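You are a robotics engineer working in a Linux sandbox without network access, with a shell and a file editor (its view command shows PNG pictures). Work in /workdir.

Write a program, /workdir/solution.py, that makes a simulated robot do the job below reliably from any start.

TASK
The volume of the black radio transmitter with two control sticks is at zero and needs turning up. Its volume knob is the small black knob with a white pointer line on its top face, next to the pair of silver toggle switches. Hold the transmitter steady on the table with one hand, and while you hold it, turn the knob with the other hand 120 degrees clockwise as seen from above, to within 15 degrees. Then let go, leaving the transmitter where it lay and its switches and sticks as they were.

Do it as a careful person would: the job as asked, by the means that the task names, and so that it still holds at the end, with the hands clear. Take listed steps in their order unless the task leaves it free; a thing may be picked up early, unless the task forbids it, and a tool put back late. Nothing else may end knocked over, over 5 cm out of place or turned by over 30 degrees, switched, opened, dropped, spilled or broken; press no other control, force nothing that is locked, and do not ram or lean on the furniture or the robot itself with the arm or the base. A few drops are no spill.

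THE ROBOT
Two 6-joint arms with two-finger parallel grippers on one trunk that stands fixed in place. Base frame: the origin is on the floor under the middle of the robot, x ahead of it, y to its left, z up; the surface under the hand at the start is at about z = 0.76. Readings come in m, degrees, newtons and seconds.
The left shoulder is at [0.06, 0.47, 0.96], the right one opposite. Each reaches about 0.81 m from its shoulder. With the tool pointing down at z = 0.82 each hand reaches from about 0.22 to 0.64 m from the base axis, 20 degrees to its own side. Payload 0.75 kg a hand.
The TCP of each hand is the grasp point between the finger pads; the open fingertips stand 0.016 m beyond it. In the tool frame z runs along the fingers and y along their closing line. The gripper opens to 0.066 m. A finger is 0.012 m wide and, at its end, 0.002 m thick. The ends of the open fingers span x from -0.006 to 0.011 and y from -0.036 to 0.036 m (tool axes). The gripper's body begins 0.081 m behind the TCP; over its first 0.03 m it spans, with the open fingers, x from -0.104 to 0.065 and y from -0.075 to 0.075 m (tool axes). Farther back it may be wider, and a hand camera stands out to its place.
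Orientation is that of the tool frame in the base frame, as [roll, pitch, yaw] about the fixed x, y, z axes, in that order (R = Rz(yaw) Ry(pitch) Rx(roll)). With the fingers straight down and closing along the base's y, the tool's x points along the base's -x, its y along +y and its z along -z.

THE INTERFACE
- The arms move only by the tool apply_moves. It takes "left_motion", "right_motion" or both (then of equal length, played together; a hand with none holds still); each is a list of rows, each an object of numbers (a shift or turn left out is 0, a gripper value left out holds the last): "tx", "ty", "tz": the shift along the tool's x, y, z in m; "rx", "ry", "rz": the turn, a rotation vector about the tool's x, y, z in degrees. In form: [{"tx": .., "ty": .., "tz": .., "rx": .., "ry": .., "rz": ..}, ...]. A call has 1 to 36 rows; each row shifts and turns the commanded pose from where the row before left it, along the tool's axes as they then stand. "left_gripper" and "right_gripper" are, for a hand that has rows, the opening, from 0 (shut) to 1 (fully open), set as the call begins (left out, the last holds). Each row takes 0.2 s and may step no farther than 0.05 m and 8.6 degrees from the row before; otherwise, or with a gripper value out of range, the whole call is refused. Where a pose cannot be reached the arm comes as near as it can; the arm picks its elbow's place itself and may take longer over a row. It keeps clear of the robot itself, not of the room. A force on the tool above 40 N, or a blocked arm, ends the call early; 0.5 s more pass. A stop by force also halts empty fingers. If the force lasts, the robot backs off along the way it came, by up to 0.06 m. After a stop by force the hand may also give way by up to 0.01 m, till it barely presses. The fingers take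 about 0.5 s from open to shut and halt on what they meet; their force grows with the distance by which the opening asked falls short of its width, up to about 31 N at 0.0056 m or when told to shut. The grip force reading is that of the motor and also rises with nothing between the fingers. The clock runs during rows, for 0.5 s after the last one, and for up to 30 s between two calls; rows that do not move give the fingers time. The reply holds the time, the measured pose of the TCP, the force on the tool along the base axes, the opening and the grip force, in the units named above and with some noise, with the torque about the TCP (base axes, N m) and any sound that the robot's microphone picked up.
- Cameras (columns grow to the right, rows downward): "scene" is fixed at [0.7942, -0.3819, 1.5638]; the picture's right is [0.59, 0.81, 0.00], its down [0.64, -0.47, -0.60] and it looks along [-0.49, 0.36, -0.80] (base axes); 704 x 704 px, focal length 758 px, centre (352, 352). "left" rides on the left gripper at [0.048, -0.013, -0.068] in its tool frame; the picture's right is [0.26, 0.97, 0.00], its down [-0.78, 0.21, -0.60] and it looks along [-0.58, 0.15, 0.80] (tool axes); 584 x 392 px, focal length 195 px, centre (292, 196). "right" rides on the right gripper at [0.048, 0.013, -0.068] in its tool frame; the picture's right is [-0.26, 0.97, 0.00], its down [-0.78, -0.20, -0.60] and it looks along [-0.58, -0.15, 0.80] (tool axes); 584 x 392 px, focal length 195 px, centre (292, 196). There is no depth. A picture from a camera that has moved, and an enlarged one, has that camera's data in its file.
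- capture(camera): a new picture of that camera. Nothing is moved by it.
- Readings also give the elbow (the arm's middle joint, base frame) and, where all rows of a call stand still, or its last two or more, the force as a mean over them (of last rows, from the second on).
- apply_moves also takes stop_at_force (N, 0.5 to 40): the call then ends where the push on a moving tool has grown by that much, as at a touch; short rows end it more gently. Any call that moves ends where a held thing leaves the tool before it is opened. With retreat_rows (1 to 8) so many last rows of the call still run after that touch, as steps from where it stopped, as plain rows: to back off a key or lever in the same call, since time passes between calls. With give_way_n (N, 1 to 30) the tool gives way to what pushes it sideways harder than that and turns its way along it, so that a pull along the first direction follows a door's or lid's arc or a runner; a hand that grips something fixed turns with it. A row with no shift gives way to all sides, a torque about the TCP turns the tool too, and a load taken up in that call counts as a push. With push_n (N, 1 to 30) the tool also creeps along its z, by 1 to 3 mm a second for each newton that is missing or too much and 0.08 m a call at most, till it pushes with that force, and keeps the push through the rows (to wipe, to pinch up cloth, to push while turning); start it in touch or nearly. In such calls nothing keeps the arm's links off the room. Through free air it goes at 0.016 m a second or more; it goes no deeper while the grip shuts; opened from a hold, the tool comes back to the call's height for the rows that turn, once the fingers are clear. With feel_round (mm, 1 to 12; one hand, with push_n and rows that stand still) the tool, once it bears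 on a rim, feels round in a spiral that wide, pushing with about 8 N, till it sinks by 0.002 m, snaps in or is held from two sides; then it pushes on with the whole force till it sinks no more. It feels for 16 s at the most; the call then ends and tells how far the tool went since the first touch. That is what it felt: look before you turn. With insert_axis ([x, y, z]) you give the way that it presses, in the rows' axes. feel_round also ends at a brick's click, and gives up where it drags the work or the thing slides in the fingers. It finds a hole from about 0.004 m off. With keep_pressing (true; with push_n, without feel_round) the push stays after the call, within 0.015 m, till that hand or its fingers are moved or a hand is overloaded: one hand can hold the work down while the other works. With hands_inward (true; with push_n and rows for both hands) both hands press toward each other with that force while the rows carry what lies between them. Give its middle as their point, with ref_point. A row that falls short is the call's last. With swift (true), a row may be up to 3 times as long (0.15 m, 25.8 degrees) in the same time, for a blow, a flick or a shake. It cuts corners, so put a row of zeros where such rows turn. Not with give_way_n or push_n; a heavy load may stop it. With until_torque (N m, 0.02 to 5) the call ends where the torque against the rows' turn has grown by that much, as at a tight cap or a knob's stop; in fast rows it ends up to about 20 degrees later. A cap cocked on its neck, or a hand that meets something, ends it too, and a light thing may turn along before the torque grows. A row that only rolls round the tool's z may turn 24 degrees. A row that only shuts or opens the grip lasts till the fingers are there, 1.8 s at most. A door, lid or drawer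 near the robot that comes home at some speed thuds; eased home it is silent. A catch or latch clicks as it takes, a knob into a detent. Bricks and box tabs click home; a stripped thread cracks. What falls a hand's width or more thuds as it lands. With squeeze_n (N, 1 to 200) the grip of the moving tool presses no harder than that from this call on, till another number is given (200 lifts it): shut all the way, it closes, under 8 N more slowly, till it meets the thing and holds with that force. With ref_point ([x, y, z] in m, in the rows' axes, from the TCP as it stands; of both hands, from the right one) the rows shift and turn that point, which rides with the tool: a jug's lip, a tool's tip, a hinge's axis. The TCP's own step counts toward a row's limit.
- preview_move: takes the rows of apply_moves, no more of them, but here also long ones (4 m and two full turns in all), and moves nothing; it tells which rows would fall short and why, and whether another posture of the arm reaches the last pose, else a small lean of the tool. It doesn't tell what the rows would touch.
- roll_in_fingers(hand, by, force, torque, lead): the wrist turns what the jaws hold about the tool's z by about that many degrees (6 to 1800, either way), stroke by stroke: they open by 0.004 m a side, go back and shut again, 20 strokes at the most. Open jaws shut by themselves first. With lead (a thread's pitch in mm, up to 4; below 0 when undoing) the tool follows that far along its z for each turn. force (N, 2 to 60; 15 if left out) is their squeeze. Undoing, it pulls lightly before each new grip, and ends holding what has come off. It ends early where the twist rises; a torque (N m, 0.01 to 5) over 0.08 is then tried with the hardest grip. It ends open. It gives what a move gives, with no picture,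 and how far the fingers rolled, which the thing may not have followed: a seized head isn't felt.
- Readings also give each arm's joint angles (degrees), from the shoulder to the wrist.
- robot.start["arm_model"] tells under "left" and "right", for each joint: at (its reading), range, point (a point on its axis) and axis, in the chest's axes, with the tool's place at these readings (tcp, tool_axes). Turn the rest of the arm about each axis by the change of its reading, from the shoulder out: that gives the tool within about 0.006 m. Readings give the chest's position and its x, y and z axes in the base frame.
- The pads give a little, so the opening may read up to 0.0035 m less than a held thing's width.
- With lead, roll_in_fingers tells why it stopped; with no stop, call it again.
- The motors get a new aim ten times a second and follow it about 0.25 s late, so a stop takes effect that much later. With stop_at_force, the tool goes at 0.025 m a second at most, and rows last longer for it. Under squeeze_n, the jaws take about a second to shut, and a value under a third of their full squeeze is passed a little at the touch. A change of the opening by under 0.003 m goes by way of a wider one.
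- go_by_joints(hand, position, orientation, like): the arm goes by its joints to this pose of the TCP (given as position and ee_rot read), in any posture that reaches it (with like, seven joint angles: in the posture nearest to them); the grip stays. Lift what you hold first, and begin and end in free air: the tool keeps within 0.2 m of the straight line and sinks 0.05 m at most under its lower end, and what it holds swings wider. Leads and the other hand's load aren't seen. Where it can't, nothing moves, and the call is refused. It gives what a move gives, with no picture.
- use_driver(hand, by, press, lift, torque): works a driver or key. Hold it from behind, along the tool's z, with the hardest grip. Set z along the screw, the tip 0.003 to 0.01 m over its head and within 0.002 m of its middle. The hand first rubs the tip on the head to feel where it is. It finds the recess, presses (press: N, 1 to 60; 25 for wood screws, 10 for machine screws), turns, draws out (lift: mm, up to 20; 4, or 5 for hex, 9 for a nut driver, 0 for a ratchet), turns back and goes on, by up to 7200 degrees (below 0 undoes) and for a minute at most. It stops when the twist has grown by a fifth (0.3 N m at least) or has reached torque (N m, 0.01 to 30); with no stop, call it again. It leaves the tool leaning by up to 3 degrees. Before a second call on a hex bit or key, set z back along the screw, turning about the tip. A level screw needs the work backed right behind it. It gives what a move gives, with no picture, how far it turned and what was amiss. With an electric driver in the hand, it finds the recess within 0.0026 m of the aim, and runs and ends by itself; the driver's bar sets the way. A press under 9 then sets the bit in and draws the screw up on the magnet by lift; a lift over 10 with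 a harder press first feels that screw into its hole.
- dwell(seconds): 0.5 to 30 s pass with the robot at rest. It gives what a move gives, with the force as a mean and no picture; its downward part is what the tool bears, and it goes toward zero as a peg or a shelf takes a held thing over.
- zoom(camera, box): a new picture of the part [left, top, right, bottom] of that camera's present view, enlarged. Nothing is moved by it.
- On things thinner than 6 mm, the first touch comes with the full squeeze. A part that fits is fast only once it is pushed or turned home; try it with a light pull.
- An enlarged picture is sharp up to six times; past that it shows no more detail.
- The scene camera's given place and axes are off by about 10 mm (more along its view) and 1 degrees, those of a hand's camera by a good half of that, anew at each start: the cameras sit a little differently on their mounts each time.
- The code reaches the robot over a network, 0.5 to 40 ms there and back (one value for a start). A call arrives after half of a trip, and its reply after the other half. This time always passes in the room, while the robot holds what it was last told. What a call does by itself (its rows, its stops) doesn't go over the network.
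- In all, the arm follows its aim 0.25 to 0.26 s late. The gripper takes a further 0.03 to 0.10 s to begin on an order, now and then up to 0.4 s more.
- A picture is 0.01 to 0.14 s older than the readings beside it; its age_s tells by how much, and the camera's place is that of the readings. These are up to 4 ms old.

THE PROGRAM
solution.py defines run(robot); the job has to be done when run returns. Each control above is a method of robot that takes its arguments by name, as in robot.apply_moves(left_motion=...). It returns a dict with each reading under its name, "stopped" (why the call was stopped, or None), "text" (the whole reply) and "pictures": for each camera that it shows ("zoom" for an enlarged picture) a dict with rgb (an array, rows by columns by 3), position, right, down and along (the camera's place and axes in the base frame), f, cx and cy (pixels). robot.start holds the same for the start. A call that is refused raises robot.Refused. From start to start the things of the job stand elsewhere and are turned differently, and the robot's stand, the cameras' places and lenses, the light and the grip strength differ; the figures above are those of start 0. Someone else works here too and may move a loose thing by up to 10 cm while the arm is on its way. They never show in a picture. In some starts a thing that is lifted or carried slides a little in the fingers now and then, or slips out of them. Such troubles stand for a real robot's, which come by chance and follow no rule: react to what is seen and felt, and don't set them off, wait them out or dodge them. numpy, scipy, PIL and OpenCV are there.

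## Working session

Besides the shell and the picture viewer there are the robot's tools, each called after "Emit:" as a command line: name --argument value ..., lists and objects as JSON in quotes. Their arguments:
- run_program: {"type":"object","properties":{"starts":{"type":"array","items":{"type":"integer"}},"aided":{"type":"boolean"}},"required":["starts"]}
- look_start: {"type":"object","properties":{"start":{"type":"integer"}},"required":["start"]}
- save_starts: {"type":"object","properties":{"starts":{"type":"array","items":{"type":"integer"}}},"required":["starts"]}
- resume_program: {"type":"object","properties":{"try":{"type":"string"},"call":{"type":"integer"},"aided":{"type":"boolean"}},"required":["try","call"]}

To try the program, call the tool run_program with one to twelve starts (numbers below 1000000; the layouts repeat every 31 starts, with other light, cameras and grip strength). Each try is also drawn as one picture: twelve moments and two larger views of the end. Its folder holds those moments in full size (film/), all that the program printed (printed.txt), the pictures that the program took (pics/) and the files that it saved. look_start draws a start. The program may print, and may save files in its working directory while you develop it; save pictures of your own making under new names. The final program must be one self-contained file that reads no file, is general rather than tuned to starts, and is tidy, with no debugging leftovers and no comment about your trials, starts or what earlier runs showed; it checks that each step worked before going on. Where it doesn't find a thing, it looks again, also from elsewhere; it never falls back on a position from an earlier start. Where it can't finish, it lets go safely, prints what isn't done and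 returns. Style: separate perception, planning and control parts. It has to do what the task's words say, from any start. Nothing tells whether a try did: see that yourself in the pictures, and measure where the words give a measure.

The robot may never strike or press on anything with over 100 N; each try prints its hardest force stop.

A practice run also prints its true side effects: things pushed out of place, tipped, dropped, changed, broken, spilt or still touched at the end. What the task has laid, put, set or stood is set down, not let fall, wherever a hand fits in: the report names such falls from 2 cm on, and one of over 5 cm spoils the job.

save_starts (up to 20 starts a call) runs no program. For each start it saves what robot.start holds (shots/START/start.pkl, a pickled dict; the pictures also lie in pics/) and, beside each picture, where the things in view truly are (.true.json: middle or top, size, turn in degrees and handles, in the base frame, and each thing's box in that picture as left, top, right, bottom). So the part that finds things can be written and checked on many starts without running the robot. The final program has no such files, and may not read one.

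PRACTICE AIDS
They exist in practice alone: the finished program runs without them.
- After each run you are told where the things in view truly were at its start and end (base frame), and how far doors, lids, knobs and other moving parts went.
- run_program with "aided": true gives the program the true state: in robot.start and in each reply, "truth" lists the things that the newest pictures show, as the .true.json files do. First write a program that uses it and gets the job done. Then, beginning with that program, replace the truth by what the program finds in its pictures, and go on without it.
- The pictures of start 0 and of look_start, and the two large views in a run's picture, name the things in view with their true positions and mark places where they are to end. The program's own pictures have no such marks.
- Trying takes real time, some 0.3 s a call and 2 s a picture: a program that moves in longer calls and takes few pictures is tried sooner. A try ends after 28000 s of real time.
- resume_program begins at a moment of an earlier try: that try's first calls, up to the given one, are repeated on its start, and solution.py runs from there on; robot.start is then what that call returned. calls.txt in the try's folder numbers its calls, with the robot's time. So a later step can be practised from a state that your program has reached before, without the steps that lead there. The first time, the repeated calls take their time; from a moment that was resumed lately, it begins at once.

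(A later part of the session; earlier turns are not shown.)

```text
truly, at the start (base frame, m): radio transmitter middle [0.438, 0.207, 0.786], turned 73.0 degrees; pitch stick middle [0.431, 0.272, 0.83], turned to 0.0 degrees (shut 0.0, open 25.0); roll gimbal middle [0.431, 0.272, 0.811], turned to -0.0 degrees (shut 0.0, open 25.0); transmitter power button middle [0.466, 0.219, 0.816], slid to -0.0 (shut 0.0, open 0.001); transmitter bind button middle [0.461, 0.205, 0.816], slid to -0.0 (shut 0.0, open 0.001); transmitter beeper button middle [0.457, 0.192, 0.816], slid to -0.0 (shut 0.0, open 0.001); transmitter calibrate button middle [0.453, 0.179, 0.816], slid to -0.0 (shut 0.0, open 0.001); throttle stick middle [0.405, 0.156, 0.828], turned to -25.0 degrees (shut -25.0, open 25.0); yaw gimbal middle [0.396, 0.159, 0.811], turned to 0.0 degrees (shut 0.0, open 25.0); front right motor middle [0.255, 0.788, 0.97], turned to -0.0 degrees (shut 0.0, open 360.0)
truly, at the end (base frame, m): radio transmitter middle [0.438, 0.207, 0.786], turned 73.0 degrees; transmitter volume knob middle [0.352, 0.187, 0.815], turned to 120.1 degrees (shut 0.0, open 240.0); transmitter backlight switch middle [0.387, 0.283, 0.82], turned to -22.0 degrees (shut -22.0, open 22.0); pitch stick middle [0.431, 0.272, 0.83], turned to -0.0 degrees (shut 0.0, open 25.0); throttle stick middle [0.406, 0.156, 0.828], turned to -25.0 degrees (shut -25.0, open 25.0); roll gimbal middle [0.431, 0.272, 0.811], turned to -0.0 degrees (shut 0.0, open 25.0); transmitter mode switch middle [0.354, 0.165, 0.82], turned to -22.0 degrees (shut -22.0, open 22.0); yaw gimbal middle [0.397, 0.159, 0.811], turned to -0.0 degrees (shut 0.0, open 25.0); transmitter arm switch middle [0.34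, 0.176, 0.82], turned to -22.0 degrees (shut -22.0, open 22.0); transmitter calibrate button middle [0.454, 0.179, 0.816], slid to -0.0 (shut 0.0, open 0.001); transmitter power button middle [0.466, 0.219, 0.816], slid to -0.0 (shut 0.0, open 0.001); transmitter beeper button middle [0.458, 0.193, 0.816], slid to -0.0 (shut 0.0, open 0.001); transmitter bind button middle [0.462, 0.206, 0.816], slid to -0.0 (shut 0.0, open 0.001); front right motor middle [0.255, 0.788, 0.97], turned to -0.0 degrees (shut 0.0, open 360.0); monitor power button middle [0.414, 0.73, 0.785], slid to -0.0 (shut 0.0, open 0.001); monitor source button middle [0.411, 0.743, 0.785], slid to -0.0 (shut 0.0, open 0.001)
truly, parts that move: pitch stick turns from 0 (shut) to 25 (open) degrees: 0 at the start, 0 to 0 on the way, -0 at the end; roll gimbal turns from 0 (shut) to 25 (open) degrees: -0 at the start, -0 to -0 on the way, -0 at the end; transmitter power button slides from 0 (shut) to 1 (open) mm: -0 at the start, -0 to -0 on the way, -0 at the end; transmitter bind button slides from 0 (shut) to 1 (open) mm: -0 at the start, -0 to -0 on the way, -0 at the end; transmitter beeper button slides from 0 (shut) to 1 (open) mm: -0 at the start, -0 to -0 on the way, -0 at the end; transmitter calibrate button slides from 0 (shut) to 1 (open) mm: -0 at the start, -0 to -0 on the way, -0 at the end; throttle stick turns from -25 (shut) to 25 (open) degrees: -25 at the start, -25 to -25 on the way, -25 at the end; yaw gimbal turns from 0 (shut) to 25 (open) degrees: 0 at the start, 0 to 0 on the way, -0 at the end
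Done: the knob is turned 120 degrees clockwise and the hands are clear.

start 5007: the program ran to its end; ended at 134 s after 81 calls; force stops 0; side effects: none; picture: runs/040_start5007/film.png
truly, at the start (base frame, m): radio transmitter middle [0.586, -0.022, 0.786], turned 34.0 degrees; transmitter volume knob middle [0.507, 0.017, 0.815], turned to 0.0 degrees (shut 0.0, open 240.0); transmitter arm switch middle [0.491, 0.016, 0.82], turned to -22.0 degrees (shut -22.0, open 22.0); transmitter mode switch middle [0.494, -0.002, 0.82], turned to -22.0 degrees (shut -22.0, open 22.0); throttle stick middle [0.529, -0.041, 0.828], turned to -25.0 degrees (shut -25.0, open 25.0); yaw gimbal middle [0.524, -0.033, 0.811], turned to 0.0 degrees (shut 0.0, open 25.0); transmitter backlight switch middle [0.595, 0.069, 0.82], turned to -22.0 degrees (shut -22.0, open 22.0); transmitter calibrate button middle [0.581, -0.053, 0.816], slid to -0.0 (shut 0.0, open 0.001); transmitter beeper button middle [0.592, -0.046, 0.816], slid to -0.0 (shut 0.0, open 0.001); pitch stick middle [0.622, 0.033, 0.83], turned to 0.0 degrees (shut 0.0, open 25.0); transmitter bind button middle [0.604, -0.038, 0.816], slid to -0.0 (shut 0.0, open 0.001); roll gimbal middle [0.622, 0.033, 0.811], turned to -0.0 degrees (shut 0.0, open 25.0)
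truly, at the end (base frame, m): radio transmitter middle [0.586, -0.021, 0.786], turned 34.0 degrees; transmitter volume knob middle [0.506, 0.018, 0.815], turned to 121.6 degrees (shut 0.0, open 240.0); transmitter backlight switch middle [0.594, 0.07, 0.82], turned to -22.0 degrees (shut -22.0, open 22.0); front right motor middle [0.787, 0.227, 0.97], turned to -0.0 degrees (shut 0.0, open 360.0); pitch stick middle [0.621, 0.034, 0.83], turned to -0.0 degrees (shut 0.0, open 25.0); transmitter arm switch middle [0.49, 0.016, 0.82], turned to -22.0 degrees (shut -22.0, open 22.0); transmitter mode switch middle [0.493, -0.001, 0.82], turned to -22.0 degrees (shut -22.0, open 22.0); roll gimbal middle [0.621, 0.034, 0.811], turned to -0.0 degrees (shut 0.0, open 25.0); throttle stick middle [0.528, -0.041, 0.828], turned to -25.0 degrees (shut -25.0, open 25.0); yaw gimbal middle [0.523, -0.033, 0.811], turned to -0.0 degrees (shut 0.0, open 25.0); transmitter calibrate button middle [0.58, -0.053, 0.816], slid to -0.0 (shut 0.0, open 0.001); transmitter beeper button middle [0.592, -0.045, 0.816], slid to -0.0 (shut 0.0, open 0.001); transmitter power button middle [0.614, -0.03, 0.816], slid to -0.0 (shut 0.0, open 0.001); transmitter bind button middle [0.603, -0.037, 0.816], slid to -0.0 (shut 0.0, open 0.001); camera power button middle [0.781, 0.423, 0.906], slid to -0.0 (shut 0.0, open 0.001); second goggles side strap middle [0.697, 0.411, 0.777]
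truly, parts that move: transmitter volume knob turns from 0 (shut) to 240 (open) degrees: 0 at the start, 0 to 121.6 on the way, 121.6 at the end; transmitter arm switch turns from -22 (shut) to 22 (open) degrees: -22 at the start, -22 to -22 on the way, -22 at the end; transmitter mode switch turns from -22 (shut) to 22 (open) degrees: -22 at the start, -22 to -22 on the way, -22 at the end; throttle stick turns from -25 (shut) to 25 (open) degrees: -25 at the start, -25 to -25 on the way, -25 at the end; yaw gimbal turns from 0 (shut) to 25 (open) degrees: 0 at the start, 0 to 0 on the way, -0 at the end; transmitter backlight switch turns from -22 (shut) to 22 (open) degrees: -22 at the start, -22 to -22 on the way, -22 at the end; transmitter calibrate button slides from 0 (shut) to 1 (open) mm: -0 at the start, -0 to -0 on the way, -0 at the end; transmitter beeper button slides from 0 (shut) to 1 (open) mm: -0 at the start, -0 to -0 on the way, -0 at the end
Done: the knob is turned 122 degrees clockwise and the hands are clear.

start 5008: the program ran to its end; ended at 135 s after 81 calls; force stops 0; side effects: none; picture: runs/040_start5008/film.png
truly, at the start (base frame, m): radio transmitter middle [0.453, -0.098, 0.786], turned 37.0 degrees; transmitter volume knob middle [0.372, -0.063, 0.815], turned to 0.0 degrees (shut 0.0, open 240.0); transmitter arm switch middle [0.356, -0.065, 0.82], turned to -22.0 degrees (shut -22.0, open 22.0); transmitter mode switch middle [0.361, -0.082, 0.82], turned to -22.0 degrees (shut -22.0, open 22.0); transmitter backlight switch middle [0.458, -0.007, 0.82], turned to -22.0 degrees (shut -22.0, open 22.0); throttle stick middle [0.397, -0.12, 0.828], turned to -25.0 degrees (shut -25.0, open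 25.0); yaw gimbal middle [0.391, -0.112, 0.811], turned to 0.0 degrees (shut 0.0, open 25.0); pitch stick middle [0.487, -0.042, 0.83], turned to 0.0 degrees (shut 0.0, open 25.0); roll gimbal middle [0.487, -0.042, 0.811], turned to -0.0 degrees (shut 0.0, open 25.0); transmitter calibrate button middle [0.449, -0.13, 0.816], slid to -0.0 (shut 0.0, open 0.001); transmitter beeper button middle [0.46, -0.122, 0.816], slid to -0.0 (shut 0.0, open 0.001); transmitter bind button middle [0.471, -0.114, 0.816], slid to -0.0 (shut 0.0, open 0.001); transmitter power button middle [0.483, -0.105, 0.816], slid to -0.0 (shut 0.0, open 0.001)
truly, at the end (base frame, m): radio transmitter middle [0.451, -0.096, 0.786], turned 38.0 degrees; transmitter volume knob middle [0.37, -0.062, 0.815], turned to 120.6 degrees (shut 0.0, open 240.0); transmitter backlight switch middle [0.455, -0.005, 0.82], turned to -22.0 degrees (shut -22.0, open 22.0); throttle stick middle [0.395, -0.119, 0.828], turned to -25.0 degrees (shut -25.0, open 25.0); pitch stick middle [0.483, -0.039, 0.83], turned to 0.0 degrees (shut 0.0, open 25.0); transmitter calibrate button middle [0.448, -0.128, 0.816], slid to -0.0 (shut 0.0, open 0.001); roll gimbal middle [0.483, -0.039, 0.811], turned to 0.0 degrees (shut 0.0, open 25.0); transmitter beeper button middle [0.459, -0.12, 0.816], slid to -0.0 (shut 0.0, open 0.001); transmitter arm switch middle [0.354, -0.065, 0.82], turned to -22.0 degrees (shut -22.0, open 22.0); yaw gimbal middle [0.39, -0.112, 0.811], turned to 0.0 degrees (shut 0.0, open 25.0); transmitter bind button middle [0.47, -0.111, 0.816], slid to -0.0 (shut 0.0, open 0.001); transmitter mode switch middle [0.358, -0.082, 0.82], turned to -21.9 degrees (shut -22.0, open 22.0);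 blue battery plug middle [0.538, -0.434, 0.764], turned -6.0 degrees; transmitter power button middle [0.481, -0.103, 0.816], slid to -0.0 (shut 0.0, open 0.001); blue flight battery middle [0.575, -0.49, 0.777], turned -96.0 degrees; blue battery minus lead middle [0.538, -0.533, 0.764]
truly, parts that move: transmitter volume knob turns from 0 (shut) to 240 (open) degrees: 0 at the start, 0 to 120.6 on the way, 120.6 at the end; transmitter arm switch turns from -22 (shut) to 22 (open) degrees: -22 at the start, -22 to -22 on the way, -22 at the end; transmitter mode switch turns from -22 (shut) to 22 (open) degrees: -22 at the start, -22 to -21.4 on the way, -21.9 at the end; transmitter backlight switch turns from -22 (shut) to 22 (open) degrees: -22 at the start, -22 to -22 on the way, -22 at the end; throttle stick turns from -25 (shut) to 25 (open) degrees: -25 at the start, -25 to -25 on the way, -25 at the end; yaw gimbal turns from 0 (shut) to 25 (open) degrees: 0 at the start, 0 to 0 on the way, 0 at the end; pitch stick turns from 0 (shut) to 25 (open) degrees: 0 at the start, 0 to 0 on the way, 0 at the end; roll gimbal turns from 0 (shut) to 25 (open) degrees: -0 at the start, -0 to -0 on the way, 0 at the end
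Done: the knob is turned 122 degrees clockwise and the hands are clear.

start 5009: the program ran to its end; ended at 139 s after 79 calls; force stops 0; side effects: none; picture: runs/040_start5009/film.png
truly, at the start (base frame, m): radio transmitter middle [0.424, 0.152, 0.786], turned 135.0 degrees; transmitter volume knob middle [0.401, 0.067, 0.815], turned to 0.0 degrees (shut 0.0, open 240.0); pitch stick middle [0.363, 0.177, 0.83], turned to 0.0 degrees (shut 0.0, open 25.0); roll gimbal middle [0.363, 0.177, 0.811], turned to -0.0 degrees (shut 0.0, open 25.0); transmitter backlight switch middle [0.333, 0.143, 0.82], turned to -22.0 degrees (shut -22.0, open 22.0); transmitter power button middle [0.426, 0.182, 0.816], slid to -0.0 (shut 0.0, open 0.001); transmitter bind button middle [0.436, 0.173, 0.816], slid to -0.0 (shut 0.0, open 0.001); transmitter arm switch middle [0.406, 0.051, 0.82], turned to -22.0 degrees (shut -22.0, open 22.0); transmitter beeper button middle [0.446, 0.163, 0.816], slid to -0.0 (shut 0.0, open 0.001); transmitter mode switch middle [0.422, 0.058, 0.82], turned to -22.0 degrees (shut -22.0, open 22.0); transmitter calibrate button middle [0.456, 0.153, 0.816], slid to -0.0 (shut 0.0, open 0.001); throttle stick middle [0.454, 0.1, 0.828], turned to -25.0 degrees (shut -25.0, open 25.0); yaw gimbal middle [0.447, 0.093, 0.811], turned to 0.0 degrees (shut 0.0, open 25.0); front right motor middle [0.737, 0.327, 0.97], turned to -0.0 degrees (shut 0.0, open 360.0)
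truly, at the end (base frame, m): radio transmitter middle [0.422, 0.151, 0.786], turned 134.0 degrees; transmitter volume knob middle [0.398, 0.066, 0.815], turned to 123.6 degrees (shut 0.0, open 240.0); transmitter arm switch middle [0.403, 0.05, 0.82], turned to -22.0 degrees (shut -22.0, open 22.0); transmitter mode switch middle [0.419, 0.057, 0.82], turned to -22.0 degrees (shut -22.0, open 22.0); throttle stick middle [0.451, 0.098, 0.828], turned to -25.0 degrees (shut -25.0, open 25.0); pitch stick middle [0.362, 0.176, 0.83], turned to -0.0 degrees (shut 0.0, open 25.0); yaw gimbal middle [0.445, 0.092, 0.811], turned to 0.0 degrees (shut 0.0, open 25.0); transmitter power button middle [0.425, 0.181, 0.816], slid to -0.0 (shut 0.0, open 0.001); roll gimbal middle [0.362, 0.176, 0.811], turned to 0.0 degrees (shut 0.0, open 25.0); transmitter bind button middle [0.435, 0.171, 0.816], slid to -0.0 (shut 0.0, open 0.001); transmitter beeper button middle [0.445, 0.161, 0.816], slid to -0.0 (shut 0.0, open 0.001); transmitter backlight switch middle [0.331, 0.144, 0.82], turned to -22.0 degrees (shut -22.0, open 22.0); transmitter calibrate button middle [0.454, 0.151, 0.816], slid to -0.0 (shut 0.0, open 0.001); front right motor middle [0.737, 0.327, 0.97], turned to -0.0 degrees (shut 0.0, open 360.0); second goggles side strap middle [0.648, 0.511, 0.777]; camera record button middle [0.709, 0.577, 0.906], slid to -0.0 (shut 0.0, open 0.001)
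truly, parts that move: transmitter volume knob turns from 0 (shut) to 240 (open) degrees: 0 at the start, 0 to 123.6 on the way, 123.6 at the end; pitch stick turns from 0 (shut) to 25 (open) degrees: 0 at the start, 0 to 0 on the way, -0 at the end; roll gimbal turns from 0 (shut) to 25 (open) degrees: -0 at the start, -0 to -0 on the way, 0 at the end; transmitter backlight switch turns from -22 (shut) to 22 (open) degrees: -22 at the start, -22 to -22 on the way, -22 at the end; transmitter power button slides from 0 (shut) to 1 (open) mm: -0 at the start, -0 to -0 on the way, -0 at the end; transmitter bind button slides from 0 (shut) to 1 (open) mm: -0 at the start, -0 to -0 on the way, -0 at the end; transmitter arm switch turns from -22 (shut) to 22 (open) degrees: -22 at the start, -22 to -22 on the way, -22 at the end; transmitter beeper button slides from 0 (shut) to 1 (open) mm: -0 at the start, -0 to -0 on the way, -0 at the end
Done: the knob is turned 124 degrees clockwise and the hands are clear.

start 5010: the program ran to its end; ended at 123 s after 77 calls; force stops 0; side effects: none; picture: runs/040_start5010/film.png
truly, at the start (base frame, m): radio transmitter middle [0.477, -0.038, 0.786], turned 57.0 degrees; transmitter volume knob middle [0.388, -0.033, 0.815], turned to 0.0 degrees (shut 0.0, open 240.0); transmitter mode switch middle [0.384, -0.055, 0.82], turned to -22.0 degrees (shut -22.0, open 22.0); throttle stick middle [0.431, -0.078, 0.828], turned to -25.0 degrees (shut -25.0, open 25.0); transmitter arm switch middle [0.374, -0.041, 0.82], turned to -22.0 degrees (shut -22.0, open 22.0); transmitter backlight switch middle [0.45, 0.05, 0.82], turned to -22.0 degrees (shut -22.0, open 22.0); yaw gimbal middle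 [0.424, -0.073, 0.811], turned to 0.0 degrees (shut 0.0, open 25.0); pitch stick middle [0.488, 0.027, 0.83], turned to 0.0 degrees (shut 0.0, open 25.0); transmitter calibrate button middle [0.484, -0.069, 0.816], slid to -0.0 (shut 0.0, open 0.001); roll gimbal middle [0.488, 0.027, 0.811], turned to -0.0 degrees (shut 0.0, open 25.0); transmitter beeper button middle [0.492, -0.058, 0.816], slid to -0.0 (shut 0.0, open 0.001); transmitter bind button middle [0.499, -0.046, 0.816], slid to -0.0 (shut 0.0, open 0.001); transmitter power button middle [0.507, -0.034, 0.816], slid to -0.0 (shut 0.0, open 0.001)
truly, at the end (base frame, m): radio transmitter middle [0.476, -0.037, 0.786], turned 57.0 degrees; transmitter volume knob middle [0.388, -0.032, 0.815], turned to 122.6 degrees (shut 0.0, open 240.0); transmitter backlight switch middle [0.449, 0.05, 0.82], turned to -22.0 degrees (shut -22.0, open 22.0); pitch stick middle [0.487, 0.028, 0.83], turned to -0.0 degrees (shut 0.0, open 25.0); throttle stick middle [0.431, -0.077, 0.828], turned to -25.0 degrees (shut -25.0, open 25.0); roll gimbal middle [0.487, 0.028, 0.811], turned to -0.0 degrees (shut 0.0, open 25.0); yaw gimbal middle [0.423, -0.072, 0.811], turned to -0.0 degrees (shut 0.0, open 25.0); transmitter calibrate button middle [0.484, -0.068, 0.816], slid to -0.0 (shut 0.0, open 0.001); transmitter beeper button middle [0.491, -0.057, 0.816], slid to -0.0 (shut 0.0, open 0.001); transmitter mode switch middle [0.384, -0.054, 0.82], turned to -22.0 degrees (shut -22.0, open 22.0); transmitter bind button middle [0.499, -0.045, 0.816], slid to -0.0 (shut 0.0, open 0.001); transmitter arm switch middle [0.374, -0.04, 0.82], turned to -22.0 degrees (shut -22.0, open 22.0); blue battery plug middle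 [0.538, -0.434, 0.764], turned -6.0 degrees; transmitter power button middle [0.506, -0.033, 0.816], slid to -0.0 (shut 0.0, open 0.001); front right motor middle [0.737, 0.377, 0.97], turned to -0.0 degrees (shut 0.0, open 360.0); blue flight battery middle [0.575, -0.49, 0.777], turned -96.0 degrees
truly, parts that move: transmitter volume knob turns from 0 (shut) to 240 (open) degrees: 0 at the start, 0 to 122.6 on the way, 122.6 at the end; transmitter mode switch turns from -22 (shut) to 22 (open) degrees: -22 at the start, -22 to -22 on the way, -22 at the end; throttle stick turns from -25 (shut) to 25 (open) degrees: -25 at the start, -25 to -25 on the way, -25 at the end; transmitter arm switch turns from -22 (shut) to 22 (open) degrees: -22 at the start, -22 to -22 on the way, -22 at the end; transmitter backlight switch turns from -22 (shut) to 22 (open) degrees: -22 at the start, -22 to -22 on the way, -22 at the end; yaw gimbal turns from 0 (shut) to 25 (open) degrees: 0 at the start, 0 to 0 on the way, -0 at the end; pitch stick turns from 0 (shut) to 25 (open) degrees: 0 at the start, 0 to 0 on the way, -0 at the end; transmitter calibrate button slides from 0 (shut) to 1 (open) mm: -0 at the start, -0 to -0 on the way, -0 at the end
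Done: the knob is turned 122 degrees clockwise and the hands are clear.
```

```bash
cd /workdir && cmp solution.py final_v1.py && echo same && wc -l solution.py && grep -n -i "dbg\|truth\|open(\|start 0\|trial" solution.py | head; ls
```

```text
same
1262 solution.py
951:    def open(self, gap):
1062:                eye.hand.open(FULL_GAP)
1107:        hand.open(max(hold.gap, KNOB_GAP))
1119:            hand.open(0)
1170:        hand.open(KNOB_GAP)
1198:            hand.open(KNOB_GAP)
1211:            hand.open(gap)
__pycache__
ba.pkl
ba.py
build.py
build.sh
cache0.pkl
cache1.pkl
carve.py
clear.py
dbg.sh
dev.py
exp.py
exp2.py
exp3.py
final_v1.py
fingerfit.py
kin.py
lib0.py
m1.png
margins.py
mont.py
p1.txt
p1o.txt
p2.txt
p2o.txt
parts.py
pics
poses.npy
probe_036.py
runs
scenefits.pkl
shots
solution.py
src
src_bak_ctx10
src_bak_ctx7
src_bak_ctx8
src_bak_ctx9
start0
survey.py
t_c2.py
t_cache.py
t_dbg.py
t_droop.py
t_hold.py
t_jit.py
t_mask.py
t_mc.py
t_near.py
t_pl.py
t_plan.py
t_ptr.py
t_s.py
t_sag.py
t_sag2.py
t_sag3.py
t_sag4.py
t_scene.py
t_search.py
t_tri.py
t_why.py
t_why2.py
t_why3.py
t_why4.py
```

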